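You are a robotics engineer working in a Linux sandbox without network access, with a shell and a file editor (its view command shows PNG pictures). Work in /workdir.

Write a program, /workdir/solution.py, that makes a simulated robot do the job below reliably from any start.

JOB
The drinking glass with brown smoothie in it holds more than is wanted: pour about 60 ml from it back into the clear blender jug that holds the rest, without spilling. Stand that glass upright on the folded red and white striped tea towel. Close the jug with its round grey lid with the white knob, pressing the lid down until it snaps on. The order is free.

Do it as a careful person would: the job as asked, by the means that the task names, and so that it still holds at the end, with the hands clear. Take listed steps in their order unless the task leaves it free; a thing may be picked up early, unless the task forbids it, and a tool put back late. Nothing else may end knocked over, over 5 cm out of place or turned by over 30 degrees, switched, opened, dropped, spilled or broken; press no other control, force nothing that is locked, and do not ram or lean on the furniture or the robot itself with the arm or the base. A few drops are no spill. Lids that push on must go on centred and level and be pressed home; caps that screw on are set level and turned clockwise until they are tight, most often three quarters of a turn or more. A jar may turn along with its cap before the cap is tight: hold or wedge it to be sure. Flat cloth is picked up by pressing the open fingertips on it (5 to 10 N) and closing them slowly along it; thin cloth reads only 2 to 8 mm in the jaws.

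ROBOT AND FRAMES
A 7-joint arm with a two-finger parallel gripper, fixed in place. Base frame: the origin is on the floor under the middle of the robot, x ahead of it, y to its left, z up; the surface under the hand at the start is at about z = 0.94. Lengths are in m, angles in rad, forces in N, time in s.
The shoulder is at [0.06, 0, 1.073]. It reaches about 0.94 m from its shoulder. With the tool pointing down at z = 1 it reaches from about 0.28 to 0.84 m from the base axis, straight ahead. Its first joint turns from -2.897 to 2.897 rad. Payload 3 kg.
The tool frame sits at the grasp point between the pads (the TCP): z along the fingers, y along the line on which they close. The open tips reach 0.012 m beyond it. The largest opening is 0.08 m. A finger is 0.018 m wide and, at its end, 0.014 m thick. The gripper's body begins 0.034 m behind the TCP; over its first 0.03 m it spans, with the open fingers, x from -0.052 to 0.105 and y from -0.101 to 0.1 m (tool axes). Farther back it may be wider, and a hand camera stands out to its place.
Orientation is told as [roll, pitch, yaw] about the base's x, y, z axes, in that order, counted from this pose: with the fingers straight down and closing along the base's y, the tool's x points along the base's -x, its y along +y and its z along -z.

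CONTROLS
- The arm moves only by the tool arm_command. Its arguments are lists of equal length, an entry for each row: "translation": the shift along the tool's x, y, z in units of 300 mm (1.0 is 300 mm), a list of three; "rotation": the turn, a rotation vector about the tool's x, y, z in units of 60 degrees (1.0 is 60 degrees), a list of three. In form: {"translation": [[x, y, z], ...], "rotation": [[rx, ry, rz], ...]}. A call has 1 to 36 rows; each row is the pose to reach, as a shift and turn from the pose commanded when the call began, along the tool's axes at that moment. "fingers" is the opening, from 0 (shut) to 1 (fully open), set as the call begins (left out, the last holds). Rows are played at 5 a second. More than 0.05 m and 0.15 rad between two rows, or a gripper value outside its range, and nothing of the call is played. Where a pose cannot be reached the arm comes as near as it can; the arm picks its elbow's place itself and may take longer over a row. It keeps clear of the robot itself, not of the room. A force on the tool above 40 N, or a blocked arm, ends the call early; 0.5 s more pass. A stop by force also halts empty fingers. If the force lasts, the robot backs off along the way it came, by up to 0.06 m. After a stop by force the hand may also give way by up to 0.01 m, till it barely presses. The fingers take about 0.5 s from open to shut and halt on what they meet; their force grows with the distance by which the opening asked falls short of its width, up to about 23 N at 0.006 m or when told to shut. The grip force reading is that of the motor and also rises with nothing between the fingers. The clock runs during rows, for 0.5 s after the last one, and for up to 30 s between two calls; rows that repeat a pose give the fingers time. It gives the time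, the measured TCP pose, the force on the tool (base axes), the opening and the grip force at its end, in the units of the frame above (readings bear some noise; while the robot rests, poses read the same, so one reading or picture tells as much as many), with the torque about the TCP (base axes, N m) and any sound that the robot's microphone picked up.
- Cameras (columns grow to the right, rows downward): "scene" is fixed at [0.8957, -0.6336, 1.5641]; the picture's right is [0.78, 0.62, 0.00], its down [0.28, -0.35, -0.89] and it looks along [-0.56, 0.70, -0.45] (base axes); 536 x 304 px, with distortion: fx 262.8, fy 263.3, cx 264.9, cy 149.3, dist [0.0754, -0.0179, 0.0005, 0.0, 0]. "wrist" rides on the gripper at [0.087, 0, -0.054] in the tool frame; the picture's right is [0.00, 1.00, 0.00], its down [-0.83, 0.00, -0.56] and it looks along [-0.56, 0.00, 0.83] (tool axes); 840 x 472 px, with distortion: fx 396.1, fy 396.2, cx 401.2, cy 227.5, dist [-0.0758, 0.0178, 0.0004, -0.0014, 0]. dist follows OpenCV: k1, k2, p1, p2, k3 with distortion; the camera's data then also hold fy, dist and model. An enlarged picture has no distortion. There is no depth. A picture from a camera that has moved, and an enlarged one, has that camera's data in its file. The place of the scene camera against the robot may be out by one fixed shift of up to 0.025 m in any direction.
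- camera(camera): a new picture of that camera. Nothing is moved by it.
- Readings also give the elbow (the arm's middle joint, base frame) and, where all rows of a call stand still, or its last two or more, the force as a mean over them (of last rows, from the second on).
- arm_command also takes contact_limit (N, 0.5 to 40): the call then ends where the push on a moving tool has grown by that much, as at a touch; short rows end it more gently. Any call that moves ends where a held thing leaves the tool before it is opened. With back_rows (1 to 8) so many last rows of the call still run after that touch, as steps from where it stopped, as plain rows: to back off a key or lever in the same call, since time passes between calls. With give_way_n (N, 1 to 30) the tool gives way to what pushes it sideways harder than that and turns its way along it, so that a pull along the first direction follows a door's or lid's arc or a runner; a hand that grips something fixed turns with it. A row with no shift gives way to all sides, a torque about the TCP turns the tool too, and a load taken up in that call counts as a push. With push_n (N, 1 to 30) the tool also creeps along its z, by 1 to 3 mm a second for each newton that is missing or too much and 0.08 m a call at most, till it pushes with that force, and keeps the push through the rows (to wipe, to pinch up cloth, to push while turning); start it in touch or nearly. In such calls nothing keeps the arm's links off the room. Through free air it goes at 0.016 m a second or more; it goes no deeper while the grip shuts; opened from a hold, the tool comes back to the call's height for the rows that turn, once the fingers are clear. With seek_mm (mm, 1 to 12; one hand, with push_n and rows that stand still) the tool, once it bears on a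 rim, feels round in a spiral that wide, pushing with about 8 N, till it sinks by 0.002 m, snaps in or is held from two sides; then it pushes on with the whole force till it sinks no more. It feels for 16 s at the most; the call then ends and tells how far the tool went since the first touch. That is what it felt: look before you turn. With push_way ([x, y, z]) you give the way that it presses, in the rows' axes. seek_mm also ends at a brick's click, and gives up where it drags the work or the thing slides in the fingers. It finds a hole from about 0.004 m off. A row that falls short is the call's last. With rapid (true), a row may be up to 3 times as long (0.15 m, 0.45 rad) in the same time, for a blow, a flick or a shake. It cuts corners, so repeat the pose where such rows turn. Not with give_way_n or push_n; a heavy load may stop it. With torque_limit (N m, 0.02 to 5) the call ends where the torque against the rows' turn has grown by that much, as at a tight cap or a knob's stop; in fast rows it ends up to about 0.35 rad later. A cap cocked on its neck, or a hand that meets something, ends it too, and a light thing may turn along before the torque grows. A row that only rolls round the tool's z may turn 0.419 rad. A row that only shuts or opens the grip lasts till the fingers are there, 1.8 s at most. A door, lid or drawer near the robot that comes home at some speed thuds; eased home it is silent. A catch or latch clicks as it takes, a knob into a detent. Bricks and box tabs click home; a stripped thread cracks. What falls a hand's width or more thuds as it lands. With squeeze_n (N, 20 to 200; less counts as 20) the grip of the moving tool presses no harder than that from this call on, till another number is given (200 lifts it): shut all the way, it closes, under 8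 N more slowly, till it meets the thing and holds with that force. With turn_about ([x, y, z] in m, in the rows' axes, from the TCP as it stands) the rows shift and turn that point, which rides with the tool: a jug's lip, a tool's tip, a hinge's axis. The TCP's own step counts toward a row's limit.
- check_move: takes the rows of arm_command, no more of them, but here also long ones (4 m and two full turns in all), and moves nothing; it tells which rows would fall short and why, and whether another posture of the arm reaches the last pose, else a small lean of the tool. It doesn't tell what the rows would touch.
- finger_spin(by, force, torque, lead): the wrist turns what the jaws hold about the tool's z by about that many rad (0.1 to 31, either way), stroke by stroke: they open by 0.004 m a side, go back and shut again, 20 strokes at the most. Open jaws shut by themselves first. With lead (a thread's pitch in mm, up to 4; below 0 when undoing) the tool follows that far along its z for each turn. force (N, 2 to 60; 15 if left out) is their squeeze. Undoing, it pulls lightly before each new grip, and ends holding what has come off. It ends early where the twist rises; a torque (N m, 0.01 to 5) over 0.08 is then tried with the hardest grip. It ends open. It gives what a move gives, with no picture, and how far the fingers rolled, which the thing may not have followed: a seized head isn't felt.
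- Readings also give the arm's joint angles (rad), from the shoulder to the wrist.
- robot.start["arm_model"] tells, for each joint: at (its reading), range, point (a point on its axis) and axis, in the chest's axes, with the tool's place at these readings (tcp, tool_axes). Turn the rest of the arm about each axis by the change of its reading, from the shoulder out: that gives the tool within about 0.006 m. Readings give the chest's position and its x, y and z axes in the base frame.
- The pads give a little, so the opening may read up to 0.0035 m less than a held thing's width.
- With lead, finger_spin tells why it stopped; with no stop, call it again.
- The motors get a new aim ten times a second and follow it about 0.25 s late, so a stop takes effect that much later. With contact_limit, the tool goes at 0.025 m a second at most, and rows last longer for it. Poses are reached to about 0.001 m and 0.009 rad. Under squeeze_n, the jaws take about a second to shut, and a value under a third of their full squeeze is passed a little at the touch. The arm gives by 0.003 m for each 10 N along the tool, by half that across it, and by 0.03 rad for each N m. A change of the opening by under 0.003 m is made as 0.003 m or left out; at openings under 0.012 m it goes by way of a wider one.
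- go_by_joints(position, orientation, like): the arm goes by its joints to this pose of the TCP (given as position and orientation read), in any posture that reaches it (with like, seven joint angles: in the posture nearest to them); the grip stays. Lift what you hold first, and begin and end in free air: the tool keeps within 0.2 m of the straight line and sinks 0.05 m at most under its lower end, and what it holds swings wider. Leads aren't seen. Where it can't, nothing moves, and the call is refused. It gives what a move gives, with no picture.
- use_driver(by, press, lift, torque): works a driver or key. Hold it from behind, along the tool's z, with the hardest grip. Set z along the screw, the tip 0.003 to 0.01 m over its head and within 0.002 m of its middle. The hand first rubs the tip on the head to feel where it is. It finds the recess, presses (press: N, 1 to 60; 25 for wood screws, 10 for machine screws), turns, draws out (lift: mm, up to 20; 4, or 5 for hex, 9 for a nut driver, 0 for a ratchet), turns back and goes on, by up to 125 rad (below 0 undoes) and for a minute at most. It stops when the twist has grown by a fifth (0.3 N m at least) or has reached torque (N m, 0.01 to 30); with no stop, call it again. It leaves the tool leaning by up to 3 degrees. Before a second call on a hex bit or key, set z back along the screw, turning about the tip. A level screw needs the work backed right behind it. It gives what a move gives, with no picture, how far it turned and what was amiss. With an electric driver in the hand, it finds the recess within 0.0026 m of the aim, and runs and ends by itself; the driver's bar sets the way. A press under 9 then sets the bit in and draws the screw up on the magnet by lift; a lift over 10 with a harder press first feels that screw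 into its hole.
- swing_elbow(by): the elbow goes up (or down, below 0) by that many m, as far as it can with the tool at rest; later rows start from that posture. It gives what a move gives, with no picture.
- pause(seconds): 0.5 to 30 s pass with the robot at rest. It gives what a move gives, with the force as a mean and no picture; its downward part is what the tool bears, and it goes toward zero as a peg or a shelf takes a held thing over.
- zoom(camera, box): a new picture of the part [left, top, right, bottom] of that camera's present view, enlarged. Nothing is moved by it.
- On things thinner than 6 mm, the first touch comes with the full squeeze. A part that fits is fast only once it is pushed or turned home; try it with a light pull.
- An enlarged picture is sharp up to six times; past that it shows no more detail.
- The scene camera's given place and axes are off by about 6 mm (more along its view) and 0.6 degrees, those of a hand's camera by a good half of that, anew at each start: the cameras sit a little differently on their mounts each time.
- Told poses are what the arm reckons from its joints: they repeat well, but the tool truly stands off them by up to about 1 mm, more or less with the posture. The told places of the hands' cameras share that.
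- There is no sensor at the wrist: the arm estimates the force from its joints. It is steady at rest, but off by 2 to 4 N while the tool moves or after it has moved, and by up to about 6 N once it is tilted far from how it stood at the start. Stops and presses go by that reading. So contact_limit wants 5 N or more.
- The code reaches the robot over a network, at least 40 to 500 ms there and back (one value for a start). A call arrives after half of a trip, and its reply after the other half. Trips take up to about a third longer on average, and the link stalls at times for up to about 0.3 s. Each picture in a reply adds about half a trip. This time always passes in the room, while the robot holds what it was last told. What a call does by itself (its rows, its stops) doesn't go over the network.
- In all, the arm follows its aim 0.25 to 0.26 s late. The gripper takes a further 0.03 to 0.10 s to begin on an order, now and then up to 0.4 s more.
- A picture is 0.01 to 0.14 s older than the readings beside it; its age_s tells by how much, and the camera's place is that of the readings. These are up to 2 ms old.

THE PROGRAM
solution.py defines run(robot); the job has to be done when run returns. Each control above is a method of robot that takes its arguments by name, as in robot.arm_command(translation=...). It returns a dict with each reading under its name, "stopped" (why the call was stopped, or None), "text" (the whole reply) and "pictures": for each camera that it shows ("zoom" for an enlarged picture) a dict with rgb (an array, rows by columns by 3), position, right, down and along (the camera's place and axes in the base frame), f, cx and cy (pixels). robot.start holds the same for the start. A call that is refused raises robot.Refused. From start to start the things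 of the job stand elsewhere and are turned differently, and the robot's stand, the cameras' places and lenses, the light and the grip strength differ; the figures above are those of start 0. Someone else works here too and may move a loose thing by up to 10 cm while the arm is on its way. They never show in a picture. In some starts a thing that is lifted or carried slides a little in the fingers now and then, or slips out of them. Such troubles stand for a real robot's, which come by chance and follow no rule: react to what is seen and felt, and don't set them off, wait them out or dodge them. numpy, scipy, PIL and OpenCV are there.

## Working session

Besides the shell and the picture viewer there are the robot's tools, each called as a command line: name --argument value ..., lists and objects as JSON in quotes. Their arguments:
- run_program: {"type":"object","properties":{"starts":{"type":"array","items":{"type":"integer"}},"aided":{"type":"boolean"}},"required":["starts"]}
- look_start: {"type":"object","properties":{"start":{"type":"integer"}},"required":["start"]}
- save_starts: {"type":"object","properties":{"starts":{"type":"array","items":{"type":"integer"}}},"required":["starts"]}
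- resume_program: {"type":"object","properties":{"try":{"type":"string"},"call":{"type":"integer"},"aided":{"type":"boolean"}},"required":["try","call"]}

Start 0 reads:
t: 0.0
position: [0.2325, 0.2425, 1.4736]
orientation: [0.0, 0.0, 0.0]
force: [0.0, 0.0, 0.0]
ft_torque: [0.0, 0.0, 0.0]
finger_gap: 0.0801
grasp_force: 0.0
joint angles: [0.588, -0.454, 0.194, 1.401, 0.103, 2.183, 0.822]
elbow: [-0.0031, -0.023, 1.3931]
chest position: [-0.0001, 0.0001, 1.0731]
chest axes: [[1.0, -0.0002, 0.0], [0.0002, 1.0, 0.0], [0.0, 0.0, 1.0]]
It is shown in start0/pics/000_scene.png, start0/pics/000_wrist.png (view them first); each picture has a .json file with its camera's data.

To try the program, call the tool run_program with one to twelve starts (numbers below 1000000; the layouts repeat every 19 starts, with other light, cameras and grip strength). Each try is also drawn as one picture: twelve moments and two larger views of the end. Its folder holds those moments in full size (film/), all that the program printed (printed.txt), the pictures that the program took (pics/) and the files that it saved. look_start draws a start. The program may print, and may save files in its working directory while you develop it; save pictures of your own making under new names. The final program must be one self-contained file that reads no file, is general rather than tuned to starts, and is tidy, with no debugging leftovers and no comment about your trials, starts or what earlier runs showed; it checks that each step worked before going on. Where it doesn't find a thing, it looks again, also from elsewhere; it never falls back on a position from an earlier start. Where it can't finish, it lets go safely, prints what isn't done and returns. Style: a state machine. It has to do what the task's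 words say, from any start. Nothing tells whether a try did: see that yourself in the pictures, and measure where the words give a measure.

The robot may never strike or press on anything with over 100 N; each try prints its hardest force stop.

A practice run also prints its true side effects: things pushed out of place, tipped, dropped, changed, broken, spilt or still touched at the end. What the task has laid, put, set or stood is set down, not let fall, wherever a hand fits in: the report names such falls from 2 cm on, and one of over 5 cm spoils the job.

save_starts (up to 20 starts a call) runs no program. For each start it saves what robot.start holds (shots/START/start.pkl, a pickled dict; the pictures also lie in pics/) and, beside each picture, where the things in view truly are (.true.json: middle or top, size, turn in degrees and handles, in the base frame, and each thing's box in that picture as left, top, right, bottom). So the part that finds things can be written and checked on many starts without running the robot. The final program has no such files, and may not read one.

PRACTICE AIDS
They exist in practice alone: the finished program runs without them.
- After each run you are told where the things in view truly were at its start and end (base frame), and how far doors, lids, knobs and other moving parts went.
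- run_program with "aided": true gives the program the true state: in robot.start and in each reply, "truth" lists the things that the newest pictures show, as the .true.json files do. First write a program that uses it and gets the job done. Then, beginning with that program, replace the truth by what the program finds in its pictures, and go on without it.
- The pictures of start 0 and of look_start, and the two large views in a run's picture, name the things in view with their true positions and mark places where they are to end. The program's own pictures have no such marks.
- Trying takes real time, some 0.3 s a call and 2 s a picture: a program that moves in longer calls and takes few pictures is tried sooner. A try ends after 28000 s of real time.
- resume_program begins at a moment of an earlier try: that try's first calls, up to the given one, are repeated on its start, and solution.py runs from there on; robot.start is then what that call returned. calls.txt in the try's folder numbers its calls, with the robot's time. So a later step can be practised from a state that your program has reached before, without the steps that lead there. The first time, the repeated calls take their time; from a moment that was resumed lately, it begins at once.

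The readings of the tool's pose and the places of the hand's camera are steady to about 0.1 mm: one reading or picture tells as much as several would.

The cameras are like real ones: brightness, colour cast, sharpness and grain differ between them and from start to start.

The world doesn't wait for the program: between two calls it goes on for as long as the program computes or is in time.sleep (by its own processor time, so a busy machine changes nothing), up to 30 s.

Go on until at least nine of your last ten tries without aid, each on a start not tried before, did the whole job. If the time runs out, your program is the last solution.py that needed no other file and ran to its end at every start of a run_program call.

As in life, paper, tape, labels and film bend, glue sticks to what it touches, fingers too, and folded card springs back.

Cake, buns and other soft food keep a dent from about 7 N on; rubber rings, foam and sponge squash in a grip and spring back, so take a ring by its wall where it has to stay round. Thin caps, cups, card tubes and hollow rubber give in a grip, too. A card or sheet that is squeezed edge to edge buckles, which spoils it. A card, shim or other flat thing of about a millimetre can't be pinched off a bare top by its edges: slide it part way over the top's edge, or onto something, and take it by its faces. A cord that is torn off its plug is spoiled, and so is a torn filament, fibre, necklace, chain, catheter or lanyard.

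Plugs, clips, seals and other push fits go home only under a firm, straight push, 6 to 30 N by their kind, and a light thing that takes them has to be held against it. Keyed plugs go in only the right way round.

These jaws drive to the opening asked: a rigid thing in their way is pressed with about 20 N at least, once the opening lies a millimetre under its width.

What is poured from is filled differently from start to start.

```bash
cd /workdir; ls -laR . | head -50; cat start0/pics/*.json; nproc; free -g; python3 -c "import numpy, scipy, cv2, PIL; print(numpy.__version__, scipy.__version__, cv2.__version__, PIL.__version__)"; python3 --version
```

```text
.:
total 16
drwxr-xr-x  4 agent agent 4096 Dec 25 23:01 .
drwxr-xr-x 22 root  root  4096 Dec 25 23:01 ..
drwxr-xr-x  2 agent agent 4096 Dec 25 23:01 pics
drwxr-xr-x  3 agent agent 4096 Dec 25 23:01 start0

./pics:
total 8
drwxr-xr-x 2 agent agent 4096 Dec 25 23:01 .
drwxr-xr-x 4 agent agent 4096 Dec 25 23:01 ..

./start0:
total 12
drwxr-xr-x 3 agent agent 4096 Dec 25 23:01 .
drwxr-xr-x 4 agent agent 4096 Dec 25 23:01 ..
drwxr-xr-x 2 agent agent 4096 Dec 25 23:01 pics

./start0/pics:
total 844
drwxr-xr-x 2 agent agent   4096 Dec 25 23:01 .
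drwxr-xr-x 3 agent agent   4096 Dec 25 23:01 ..
-rw-r--r-- 1 agent agent    271 Jan  1  1970 000_scene.json
-rw-r--r-- 1 agent agent 279523 Jan  1  1970 000_scene.png
-rw-r--r-- 1 agent agent    274 Jan  1  1970 000_wrist.json
-rw-r--r-- 1 agent agent 562302 Jan  1  1970 000_wrist.png
{"position": [0.8957, -0.6336, 1.5641], "right": [0.7837, 0.6212, 0.0], "down": [0.278, -0.3507, -0.8942], "along": [-0.5555, 0.7008, -0.4476], "f": 262.8, "cx": 264.9, "cy": 149.3, "fy": 263.3, "dist": [0.0754, -0.0179, 0.0005, 0.0, 0], "model": "radial", "age_s": 0.09}{"position": [0.1461, 0.2421, 1.5266], "right": [0.0011, 1.0, -0.002], "down": [0.8261, 0.0002, 0.5634], "along": [0.5634, -0.0023, -0.8261], "f": 396.1, "cx": 401.2, "cy": 227.5, "fy": 396.2, "dist": [-0.0758, 0.0178, 0.0004, -0.0014, 0], "model": "radial", "age_s": 0.108}2
               total        used        free      shared  buff/cache   available
Mem:               3           0           3           0           0           3
Swap:              0           0           0
2.3.5 1.16.1 4.12.0 12.3.0
Python 3.13.15
```

View /workdir/start0/pics/000_scene.png

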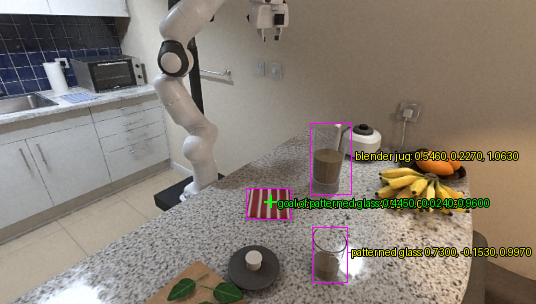

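View /workdir/start0/pics/000_wrist.png

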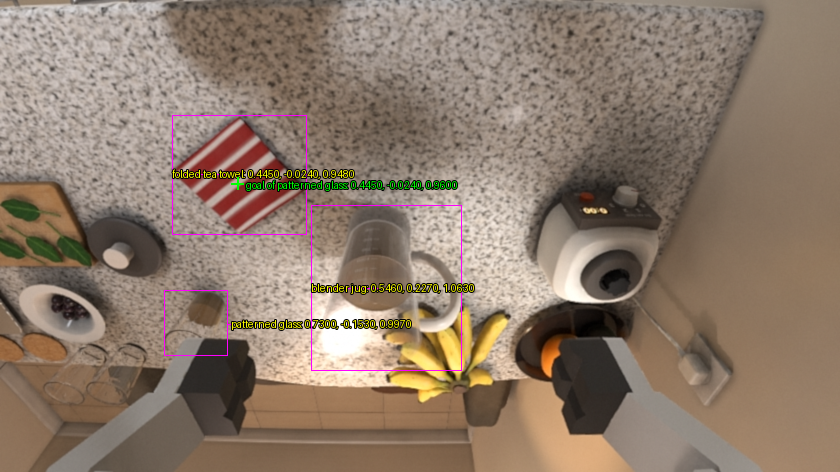

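save_starts --starts '[0,1,2,3,4,5,6,7,8,9,10,11,12,13,14,15,16,17,18]'

```text
shots/0: start.pkl, pics/000_scene.true.json, pics/000_wrist.true.json
shots/1: start.pkl, pics/000_scene.true.json, pics/000_wrist.true.json
shots/2: start.pkl, pics/000_scene.true.json, pics/000_wrist.true.json
shots/3: start.pkl, pics/000_scene.true.json, pics/000_wrist.true.json
shots/4: start.pkl, pics/000_scene.true.json, pics/000_wrist.true.json
shots/5: start.pkl, pics/000_scene.true.json, pics/000_wrist.true.json
shots/6: start.pkl, pics/000_scene.true.json, pics/000_wrist.true.json
shots/7: start.pkl, pics/000_scene.true.json, pics/000_wrist.true.json
shots/8: start.pkl, pics/000_scene.true.json, pics/000_wrist.true.json
shots/9: start.pkl, pics/000_scene.true.json, pics/000_wrist.true.json
shots/10: start.pkl, pics/000_scene.true.json, pics/000_wrist.true.json
shots/11: start.pkl, pics/000_scene.true.json, pics/000_wrist.true.json
shots/12: start.pkl, pics/000_scene.true.json, pics/000_wrist.true.json
shots/13: start.pkl, pics/000_scene.true.json, pics/000_wrist.true.json
shots/14: start.pkl, pics/000_scene.true.json, pics/000_wrist.true.json
shots/15: start.pkl, pics/000_scene.true.json, pics/000_wrist.true.json
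shots/16: start.pkl, pics/000_scene.true.json, pics/000_wrist.true.json
shots/17: start.pkl, pics/000_scene.true.json, pics/000_wrist.true.json
shots/18: start.pkl, pics/000_scene.true.json, pics/000_wrist.true.json
```

```bash
cd /workdir; ls shots/0 shots/0/pics; cat shots/0/pics/000_scene.true.json; echo; cat shots/0/pics/000_wrist.true.json; echo; python3 -c "
import pickle
d=pickle.load(open('shots/0/start.pkl','rb'))
for k,v in d.items():
    if k=='pictures':
        for c,p in v.items():
            print(c,{a:(b.shape if hasattr(b,'shape') else b) for a,b in p.items()})
    else: print(k,':',v)
"
```

```text
shots/0:
pics
start.pkl

shots/0/pics:
000_scene.json
000_scene.png
000_scene.true.json
000_wrist.json
000_wrist.png
000_wrist.true.json
{"time_s": 0.0, "things": [{"name": "patterned glass", "centre": [0.73, -0.153, 0.997], "size": [0.084, 0.083, 0.114], "yaw": 69.0, "tilt": 0, "foot_top_z": [0.94, 1.054], "box": [312, 227, 347, 282]}, {"name": "blender jug", "centre": [0.546, 0.227, 1.063], "size": [0.205, 0.132, 0.245], "yaw": -81.0, "tilt": 0, "foot_top_z": [0.94, 1.185], "handles": [[0.532, 0.316, 1.117]], "box": [310, 123, 351, 194]}, {"name": "folded tea towel", "centre": [0.445, -0.024, 0.948], "size": [0.158, 0.164, 0.017], "yaw": -146.0, "tilt": 0, "foot_top_z": [0.939, 0.957], "box": [246, 188, 290, 219]}]}
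{"time_s": 0.0, "things": [{"name": "patterned glass", "centre": [0.73, -0.153, 0.997], "size": [0.084, 0.083, 0.114], "yaw": 69.0, "tilt": 0, "foot_top_z": [0.94, 1.054], "box": [164, 290, 227, 355]}, {"name": "blender jug", "centre": [0.546, 0.227, 1.063], "size": [0.205, 0.132, 0.245], "yaw": -81.0, "tilt": 0, "foot_top_z": [0.94, 1.185], "handles": [[0.532, 0.316, 1.117]], "box": [311, 205, 461, 370]}, {"name": "folded tea towel", "centre": [0.445, -0.024, 0.948], "size": [0.158, 0.164, 0.017], "yaw": -146.0, "tilt": 0, "foot_top_z": [0.939, 0.957], "box": [172, 115, 306, 234]}]}
stopped : None
text : t: 0.0
position: [0.2325, 0.2425, 1.4736]
orientation: [0.0, 0.0, 0.0]
force: [0.0, 0.0, 0.0]
ft_torque: [0.0, 0.0, 0.0]
finger_gap: 0.0801
grasp_force: 0.0
joint angles: [0.588, -0.454, 0.194, 1.401, 0.103, 2.183, 0.822]
elbow: [-0.0031, -0.023, 1.3931]
chest position: [-0.0001, 0.0001, 1.0731]
chest axes: [[1.0, -0.0002, 0.0], [0.0002, 1.0, 0.0], [0.0, 0.0, 1.0]]
t : 0.0
position : [0.2325, 0.2425, 1.4736]
orientation : [0.0, 0.0, 0.0]
force : [0.0, 0.0, 0.0]
ft_torque : [0.0, 0.0, 0.0]
finger_gap : 0.0801
grasp_force : 0.0
joint angles : [0.588, -0.454, 0.194, 1.401, 0.103, 2.183, 0.822]
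elbow : [-0.0031, -0.023, 1.3931]
chest position : [-0.0001, 0.0001, 1.0731]
chest axes : [[1.0, -0.0002, 0.0], [0.0002, 1.0, 0.0], [0.0, 0.0, 1.0]]
scene {'position': (3,), 'right': (3,), 'down': (3,), 'along': (3,), 'f': 262.8, 'cx': 264.9, 'cy': 149.3, 'fy': 263.3, 'dist': (5,), 'model': 'radial', 'age_s': 0.09, 'rgb': (304, 536, 3)}
wrist {'position': (3,), 'right': (3,), 'down': (3,), 'along': (3,), 'f': 396.1, 'cx': 401.2, 'cy': 227.5, 'fy': 396.2, 'dist': (5,), 'model': 'radial', 'age_s': 0.108, 'rgb': (472, 840, 3)}
arm_model : {'at': [0.588, -0.45326, 0.19356, 1.40167, 0.1028, 2.18306, 0.82222], 'range': [[-2.86234, 2.86234], [-1.72788, 1.72788], [-2.86234, 2.86234], [0.10472, 3.03687], [-2.86234, 2.86234], [-0.57596, 3.12414], [-3.64774, 2.07694]], 'point': [[0.06, 0.0, 0.0], [0.06, 0.0, 0.0], [-0.0552, -0.0768, 0.2841], [-0.0034, -0.0232, 0.3195], [0.1721, 0.1781, 0.6075], [0.1721, 0.1781, 0.6075], [0.2321, 0.2426, 0.5005]], 'axis': [[0.0, 0.0, 1.0], [-0.5547, 0.832, 0.0], [-0.3644, -0.243, 0.899], [-0.6882, 0.7206, -0.0843], [0.557, 0.5992, 0.575], [-0.7323, 0.681, -0.0004], [0.0005, 0.0, -1.0]], 'slides': [False, False, False, False, False, False, False], 'tcp': [0.2322, 0.2426, 0.4005], 'tool_axes': [[-1.0, 0.0005, -0.0005], [0.0005, 1.0, 0.0], [0.0005, 0.0, -1.0]]}
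```

```bash
cd /workdir; python3 -c "
import pickle, json
for s in range(19):
    d=pickle.load(open(f'shots/{s}/start.pkl','rb'))
    print(s, d['position'], d['orientation'], d['joint angles'], d['chest position'])
    seen={}
    for c in ['scene','wrist']:
        t=json.load(open(f'shots/{s}/pics/000_{c}.true.json'))
        for th in t['things']: seen[th['name']]=th
    for n,th in seen.items(): print('    ',n,th['centre'],th['size'],th['yaw'],th['foot_top_z'],th.get('handles',''))
    p=d['pictures']['scene']; print('    cam',p['position'],p['along'],p['f'],p['rgb'].shape, d['pictures']['wrist']['f'],d['pictures']['wrist']['rgb'].shape)
"
python3 -c "
from PIL import Image
import numpy as np
for k,rng in enumerate([range(0,6),range(6,12),range(12,19)]):
    ims=[Image.open(f'shots/{s}/pics/000_wrist.png') for s in rng]
    W=Image.new('RGB',(840*2,472*((len(ims)+1)//2)))
    for i,im in enumerate(ims): W.paste(im,((i%2)*840,(i//2)*472))
    W.save(f'pics/wr{k}.png')
ims=[Image.open(f'shots/{s}/pics/000_scene.png') for s in range(19)]
W=Image.new('RGB',(536*4,304*5))
for i,im in enumerate(ims): W.paste(im,((i%4)*536,(i//4)*304))
W.save('pics/sc.png')
"
```

```text
0 [0.2325, 0.2425, 1.4736] [0.0, 0.0, 0.0] [0.588, -0.454, 0.194, 1.401, 0.103, 2.183, 0.822] [-0.0001, 0.0001, 1.0731]
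     patterned glass [0.73, -0.153, 0.997] [0.084, 0.083, 0.114] 69.0 [0.94, 1.054] 
     blender jug [0.546, 0.227, 1.063] [0.205, 0.132, 0.245] -81.0 [0.94, 1.185] [[0.532, 0.316, 1.117]]
     folded tea towel [0.445, -0.024, 0.948] [0.158, 0.164, 0.017] -146.0 [0.939, 0.957] 
    cam [ 0.8957 -0.6336  1.5641] [-0.5555  0.7008 -0.4476] 262.8 (304, 536, 3) 396.1 (472, 840, 3)
1 [0.4838, 0.0384, 1.396] [0.0, 0.0, 0.0] [0.009, -0.251, 0.063, 1.487, 0.017, 1.904, 0.075] [0.0001, -0.0002, 1.073]
     patterned glass [0.761, -0.256, 0.997] [0.084, 0.083, 0.114] 23.0 [0.94, 1.054] 
     blender jug [0.369, 0.252, 1.063] [0.205, 0.132, 0.245] 75.0 [0.94, 1.185] [[0.346, 0.164, 1.117]]
     folded tea towel [0.403, -0.044, 0.948] [0.158, 0.164, 0.017] 78.0 [0.939, 0.957] 
    cam [1.2181 0.4368 1.6133] [-0.7889 -0.4936 -0.3662] 405.2 (304, 536, 3) 396.1 (472, 840, 3)
2 [0.3195, -0.1024, 1.4595] [0.0, 0.0, 0.0] [-0.028, -0.536, -0.169, 1.513, -0.103, 2.155, -0.23] [0.0001, -0.0001, 1.0731]
     patterned glass [0.887, -0.204, 0.997] [0.084, 0.083, 0.114] 75.0 [0.94, 1.054] 
     blender jug [0.486, 0.262, 1.063] [0.205, 0.132, 0.245] -11.0 [0.94, 1.185] [[0.397, 0.28, 1.117]]
     folded tea towel [0.573, -0.045, 0.948] [0.158, 0.164, 0.017] 5.0 [0.939, 0.957] 
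    cam [ 1.4066 -0.3304  1.413 ] [-0.9158  0.305  -0.2613] 302.5 (304, 536, 3) 396.1 (472, 840, 3)
3 [0.2617, -0.2104, 1.4778] [0.0, -0.002, -0.002] [-0.363, -0.464, -0.229, 1.388, -0.126, 2.203, -0.642] [0.0001, 0.0, 1.073]
     patterned glass [0.863, -0.095, 0.997] [0.084, 0.083, 0.114] -165.0 [0.94, 1.054] 
     blender jug [0.625, 0.287, 1.063] [0.205, 0.132, 0.245] -92.0 [0.94, 1.185] [[0.629, 0.378, 1.117]]
     folded tea towel [0.677, -0.016, 0.948] [0.158, 0.164, 0.017] -80.0 [0.939, 0.957] 
    cam [ 1.2713 -0.4479  1.547 ] [-0.7887  0.4658 -0.4013] 284.8 (304, 536, 3) 396.1 (472, 840, 3)
4 [0.4623, 0.1947, 1.3955] [-0.002, 0.002, 0.0] [0.405, -0.182, 0.038, 1.419, 0.007, 1.908, 0.445] [-0.0, -0.0002, 1.0729]
     patterned glass [0.643, -0.038, 0.997] [0.084, 0.083, 0.114] 58.0 [0.94, 1.054] 
     blender jug [0.435, 0.225, 1.063] [0.205, 0.132, 0.245] 133.0 [0.94, 1.185] [[0.496, 0.158, 1.117]]
     folded tea towel [0.294, -0.213, 0.948] [0.158, 0.164, 0.017] -114.0 [0.939, 0.957] 
    cam [1.0406 0.4456 1.5502] [-0.7713 -0.5271 -0.3567] 348.1 (304, 536, 3) 396.1 (472, 840, 3)
5 [0.4083, 0.0436, 1.4509] [0.0, -0.002, 0.0] [0.017, -0.354, 0.068, 1.414, 0.028, 2.08, 0.096] [-0.0001, -0.0001, 1.0729]
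     patterned glass [0.592, -0.1, 0.997] [0.084, 0.083, 0.114] 174.0 [0.94, 1.054] 
     blender jug [0.399, 0.342, 1.063] [0.205, 0.132, 0.245] 70.0 [0.94, 1.185] [[0.369, 0.257, 1.117]]
     folded tea towel [0.383, -0.203, 0.948] [0.158, 0.164, 0.017] -167.0 [0.939, 0.957] 
    cam [ 0.7192 -0.6981  1.5974] [-0.4644  0.7404 -0.486 ] 249.5 (304, 536, 3) 396.1 (472, 840, 3)
6 [0.2776, 0.3029, 1.4292] [-0.002, -0.001, 0.0] [0.812, -0.342, 0.094, 1.471, 0.033, 2.011, 0.913] [0.0, -0.0001, 1.0728]
     patterned glass [0.612, 0.06, 0.997] [0.084, 0.083, 0.114] -68.0 [0.94, 1.054] 
     blender jug [0.537, 0.285, 1.063] [0.205, 0.132, 0.245] 48.0 [0.94, 1.185] [[0.476, 0.217, 1.117]]
     folded tea towel [0.365, -0.084, 0.948] [0.158, 0.164, 0.017] 164.0 [0.939, 0.957] 
    cam [ 0.3607 -0.7374  1.5487] [ 0.0222  0.9131 -0.4072] 279.4 (304, 536, 3) 396.1 (472, 840, 3)
7 [0.3503, -0.1537, 1.4263] [0.0, 0.002, 0.0] [-0.213, -0.48, -0.157, 1.59, -0.082, 2.025, -0.389] [-0.0, -0.0001, 1.0728]
     patterned glass [0.884, 0.13, 0.997] [0.084, 0.083, 0.114] -57.0 [0.94, 1.054] 
     blender jug [0.513, 0.361, 1.063] [0.205, 0.132, 0.245] -31.0 [0.94, 1.185] [[0.435, 0.408, 1.117]]
     folded tea towel [0.411, 0.001, 0.948] [0.158, 0.164, 0.017] 159.0 [0.939, 0.957] 
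    cam [ 1.3404 -0.3003  1.3702] [-0.9196  0.3429 -0.1916] 323.2 (304, 536, 3) 396.1 (472, 840, 3)
8 [0.2317, 0.2438, 1.4624] [0.0, 0.0, 0.005] [0.653, -0.476, 0.161, 1.464, 0.087, 2.147, 0.838] [0.0001, -0.0001, 1.073]
     patterned glass [0.721, -0.183, 0.997] [0.084, 0.083, 0.114] -101.0 [0.94, 1.054] 
     blender jug [0.596, 0.351, 1.063] [0.205, 0.132, 0.245] 69.0 [0.94, 1.185] [[0.563, 0.266, 1.117]]
     folded tea towel [0.515, 0.042, 0.948] [0.158, 0.164, 0.017] 126.0 [0.939, 0.957] 
    cam [ 0.7397 -0.722   1.4902] [-0.3534  0.8651 -0.356 ] 279.4 (304, 536, 3) 396.1 (472, 840, 3)
9 [0.3156, -0.2622, 1.4346] [0.0, 0.0, 0.0] [-0.305, -0.375, -0.319, 1.459, -0.129, 2.037, -0.661] [-0.0001, 0.0001, 1.073]
     patterned glass [0.421, -0.564, 0.997] [0.084, 0.083, 0.114] 20.0 [0.94, 1.054] 
     blender jug [0.675, -0.154, 1.063] [0.205, 0.132, 0.245] -42.0 [0.94, 1.185] [[0.607, -0.093, 1.117]]
     folded tea towel [0.272, -0.148, 0.948] [0.158, 0.164, 0.017] 53.0 [0.939, 0.957] 
    cam [-0.438  -0.692   1.3895] [ 0.8556  0.4741 -0.2079] 398.5 (304, 536, 3) 396.1 (472, 840, 3)
10 [0.3247, -0.2999, 1.3963] [0.0, 0.0, 0.0] [-0.288, -0.365, -0.391, 1.559, -0.145, 1.918, -0.703] [0.0, -0.0001, 1.073]
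     patterned glass [0.817, 0.04, 0.997] [0.084, 0.083, 0.114] -153.0 [0.94, 1.054] 
     blender jug [0.547, 0.137, 1.063] [0.205, 0.132, 0.245] 99.0 [0.94, 1.185] [[0.561, 0.047, 1.117]]
     folded tea towel [0.436, -0.234, 0.948] [0.158, 0.164, 0.017] -78.0 [0.939, 0.957] 
    cam [1.1697 0.443  1.4391] [-0.7864 -0.5625 -0.2555] 288.8 (304, 536, 3) 396.1 (472, 840, 3)
11 [0.4289, 0.0127, 1.3964] [0.0, 0.0, 0.001] [0.007, -0.415, 0.017, 1.641, 0.007, 1.916, 0.024] [0.0001, -0.0001, 1.0731]
     patterned glass [0.904, -0.026, 0.997] [0.084, 0.083, 0.114] -3.0 [0.94, 1.054] 
     blender jug [0.42, 0.233, 1.063] [0.205, 0.132, 0.245] 22.0 [0.94, 1.185] [[0.335, 0.199, 1.117]]
     folded tea towel [0.292, -0.168, 0.948] [0.158, 0.164, 0.017] 2.0 [0.939, 0.957] 
    cam [1.3255 0.1328 1.6019] [-0.8621 -0.1555 -0.4823] 267.4 (304, 536, 3) 396.1 (472, 840, 3)
12 [0.3694, -0.1966, 1.4484] [0.0, 0.0, 0.0] [-0.344, -0.318, -0.15, 1.384, -0.052, 2.072, -0.511] [-0.0, 0.0001, 1.0731]
     patterned glass [0.872, 0.012, 0.997] [0.084, 0.083, 0.114] 35.0 [0.94, 1.054] 
     blender jug [0.547, 0.181, 1.063] [0.205, 0.132, 0.245] 17.0 [0.94, 1.185] [[0.46, 0.154, 1.117]]
     folded tea towel [0.288, 0.119, 0.948] [0.158, 0.164, 0.017] 123.0 [0.939, 0.957] 
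    cam [ 0.8535 -0.825   1.4303] [-0.3368  0.9141 -0.2259] 356.7 (304, 536, 3) 396.1 (472, 840, 3)
13 [0.3221, 0.0953, 1.5024] [0.0, 0.0, 0.002] [0.279, -0.398, 0.037, 1.257, 0.019, 2.283, 0.323] [-0.0002, 0.0001, 1.073]
     patterned glass [0.79, -0.166, 0.997] [0.084, 0.083, 0.114] -85.0 [0.94, 1.054] 
     blender jug [0.346, 0.173, 1.063] [0.205, 0.132, 0.245] 29.0 [0.94, 1.185] [[0.266, 0.129, 1.117]]
     folded tea towel [0.374, -0.184, 0.948] [0.158, 0.164, 0.017] -81.0 [0.939, 0.957] 
    cam [ 0.6697 -0.8048  1.5955] [-0.2323  0.8666 -0.4416] 285.1 (304, 536, 3) 396.1 (472, 840, 3)
14 [0.409, 0.0443, 1.4304] [0.0, -0.002, 0.002] [0.058, -0.4, 0.044, 1.52, 0.017, 2.019, 0.103] [0.0001, -0.0001, 1.073]
     patterned glass [0.909, -0.321, 0.997] [0.084, 0.083, 0.114] 8.0 [0.94, 1.054] 
     blender jug [0.388, 0.227, 1.063] [0.205, 0.132, 0.245] 133.0 [0.94, 1.185] [[0.449, 0.16, 1.117]]
     folded tea towel [0.594, -0.083, 0.948] [0.158, 0.164, 0.017] 61.0 [0.939, 0.957] 
    cam [ 1.4085 -0.4076  1.5368] [-0.8637  0.3042 -0.4018] 274.1 (304, 536, 3) 396.1 (472, 840, 3)
15 [0.1949, 0.2736, 1.4817] [0.0, -0.002, 0.0] [1.011, -0.396, 0.059, 1.339, 0.026, 2.197, 1.079] [-0.0, 0.0001, 1.073]
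     patterned glass [0.807, 0.081, 0.997] [0.084, 0.083, 0.114] 114.0 [0.94, 1.054] 
     blender jug [0.615, 0.381, 1.063] [0.205, 0.132, 0.245] -101.0 [0.94, 1.185] [[0.632, 0.47, 1.117]]
     folded tea towel [0.38, 0.096, 0.948] [0.158, 0.164, 0.017] 58.0 [0.939, 0.957] 
    cam [ 1.057  -0.4757  1.5069] [-0.7095  0.6095 -0.3538] 290.2 (304, 536, 3) 396.1 (472, 840, 3)
16 [0.3583, -0.237, 1.4414] [0.0, 0.0, 0.0] [-0.19, -0.312, -0.332, 1.382, -0.113, 2.053, -0.56] [-0.0001, 0.0, 1.073]
     patterned glass [0.603, -0.117, 0.997] [0.084, 0.083, 0.114] -91.0 [0.94, 1.054] 
     blender jug [0.452, 0.253, 1.063] [0.205, 0.132, 0.245] 145.0 [0.94, 1.185] [[0.526, 0.2, 1.117]]
     folded tea towel [0.277, -0.249, 0.948] [0.158, 0.164, 0.017] -54.0 [0.939, 0.957] 
    cam [ 0.6512 -0.782   1.4978] [-0.4154  0.8241 -0.3852] 261.3 (304, 536, 3) 396.1 (472, 840, 3)
17 [0.3331, -0.0438, 1.4927] [0.0, 0.0, 0.0] [-0.154, -0.436, -0.003, 1.328, -0.002, 2.25, -0.157] [0.0, 0.0001, 1.073]
     patterned glass [0.835, 0.082, 0.997] [0.084, 0.083, 0.114] 131.0 [0.94, 1.054] 
     blender jug [0.364, 0.233, 1.063] [0.205, 0.132, 0.245] -119.0 [0.94, 1.185] [[0.409, 0.312, 1.117]]
     folded tea towel [0.389, -0.077, 0.948] [0.158, 0.164, 0.017] 83.0 [0.939, 0.957] 
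    cam [ 1.1704 -0.6041  1.3951] [-0.7444  0.6401 -0.1902] 374.4 (304, 536, 3) 396.1 (472, 840, 3)
18 [0.3508, 0.1442, 1.4317] [-0.002, -0.004, -0.002] [0.194, -0.48, 0.154, 1.574, 0.077, 2.039, 0.367] [0.0001, -0.0002, 1.073]
     patterned glass [0.866, -0.156, 0.997] [0.084, 0.083, 0.114] -57.0 [0.94, 1.054] 
     blender jug [0.541, 0.259, 1.063] [0.205, 0.132, 0.245] 137.0 [0.94, 1.185] [[0.607, 0.197, 1.117]]
     folded tea towel [0.565, -0.126, 0.948] [0.158, 0.164, 0.017] -127.0 [0.939, 0.957] 
    cam [ 0.8125 -0.7825  1.557 ] [-0.308   0.86   -0.4069] 284.8 (304, 536, 3) 396.1 (472, 840, 3)
```

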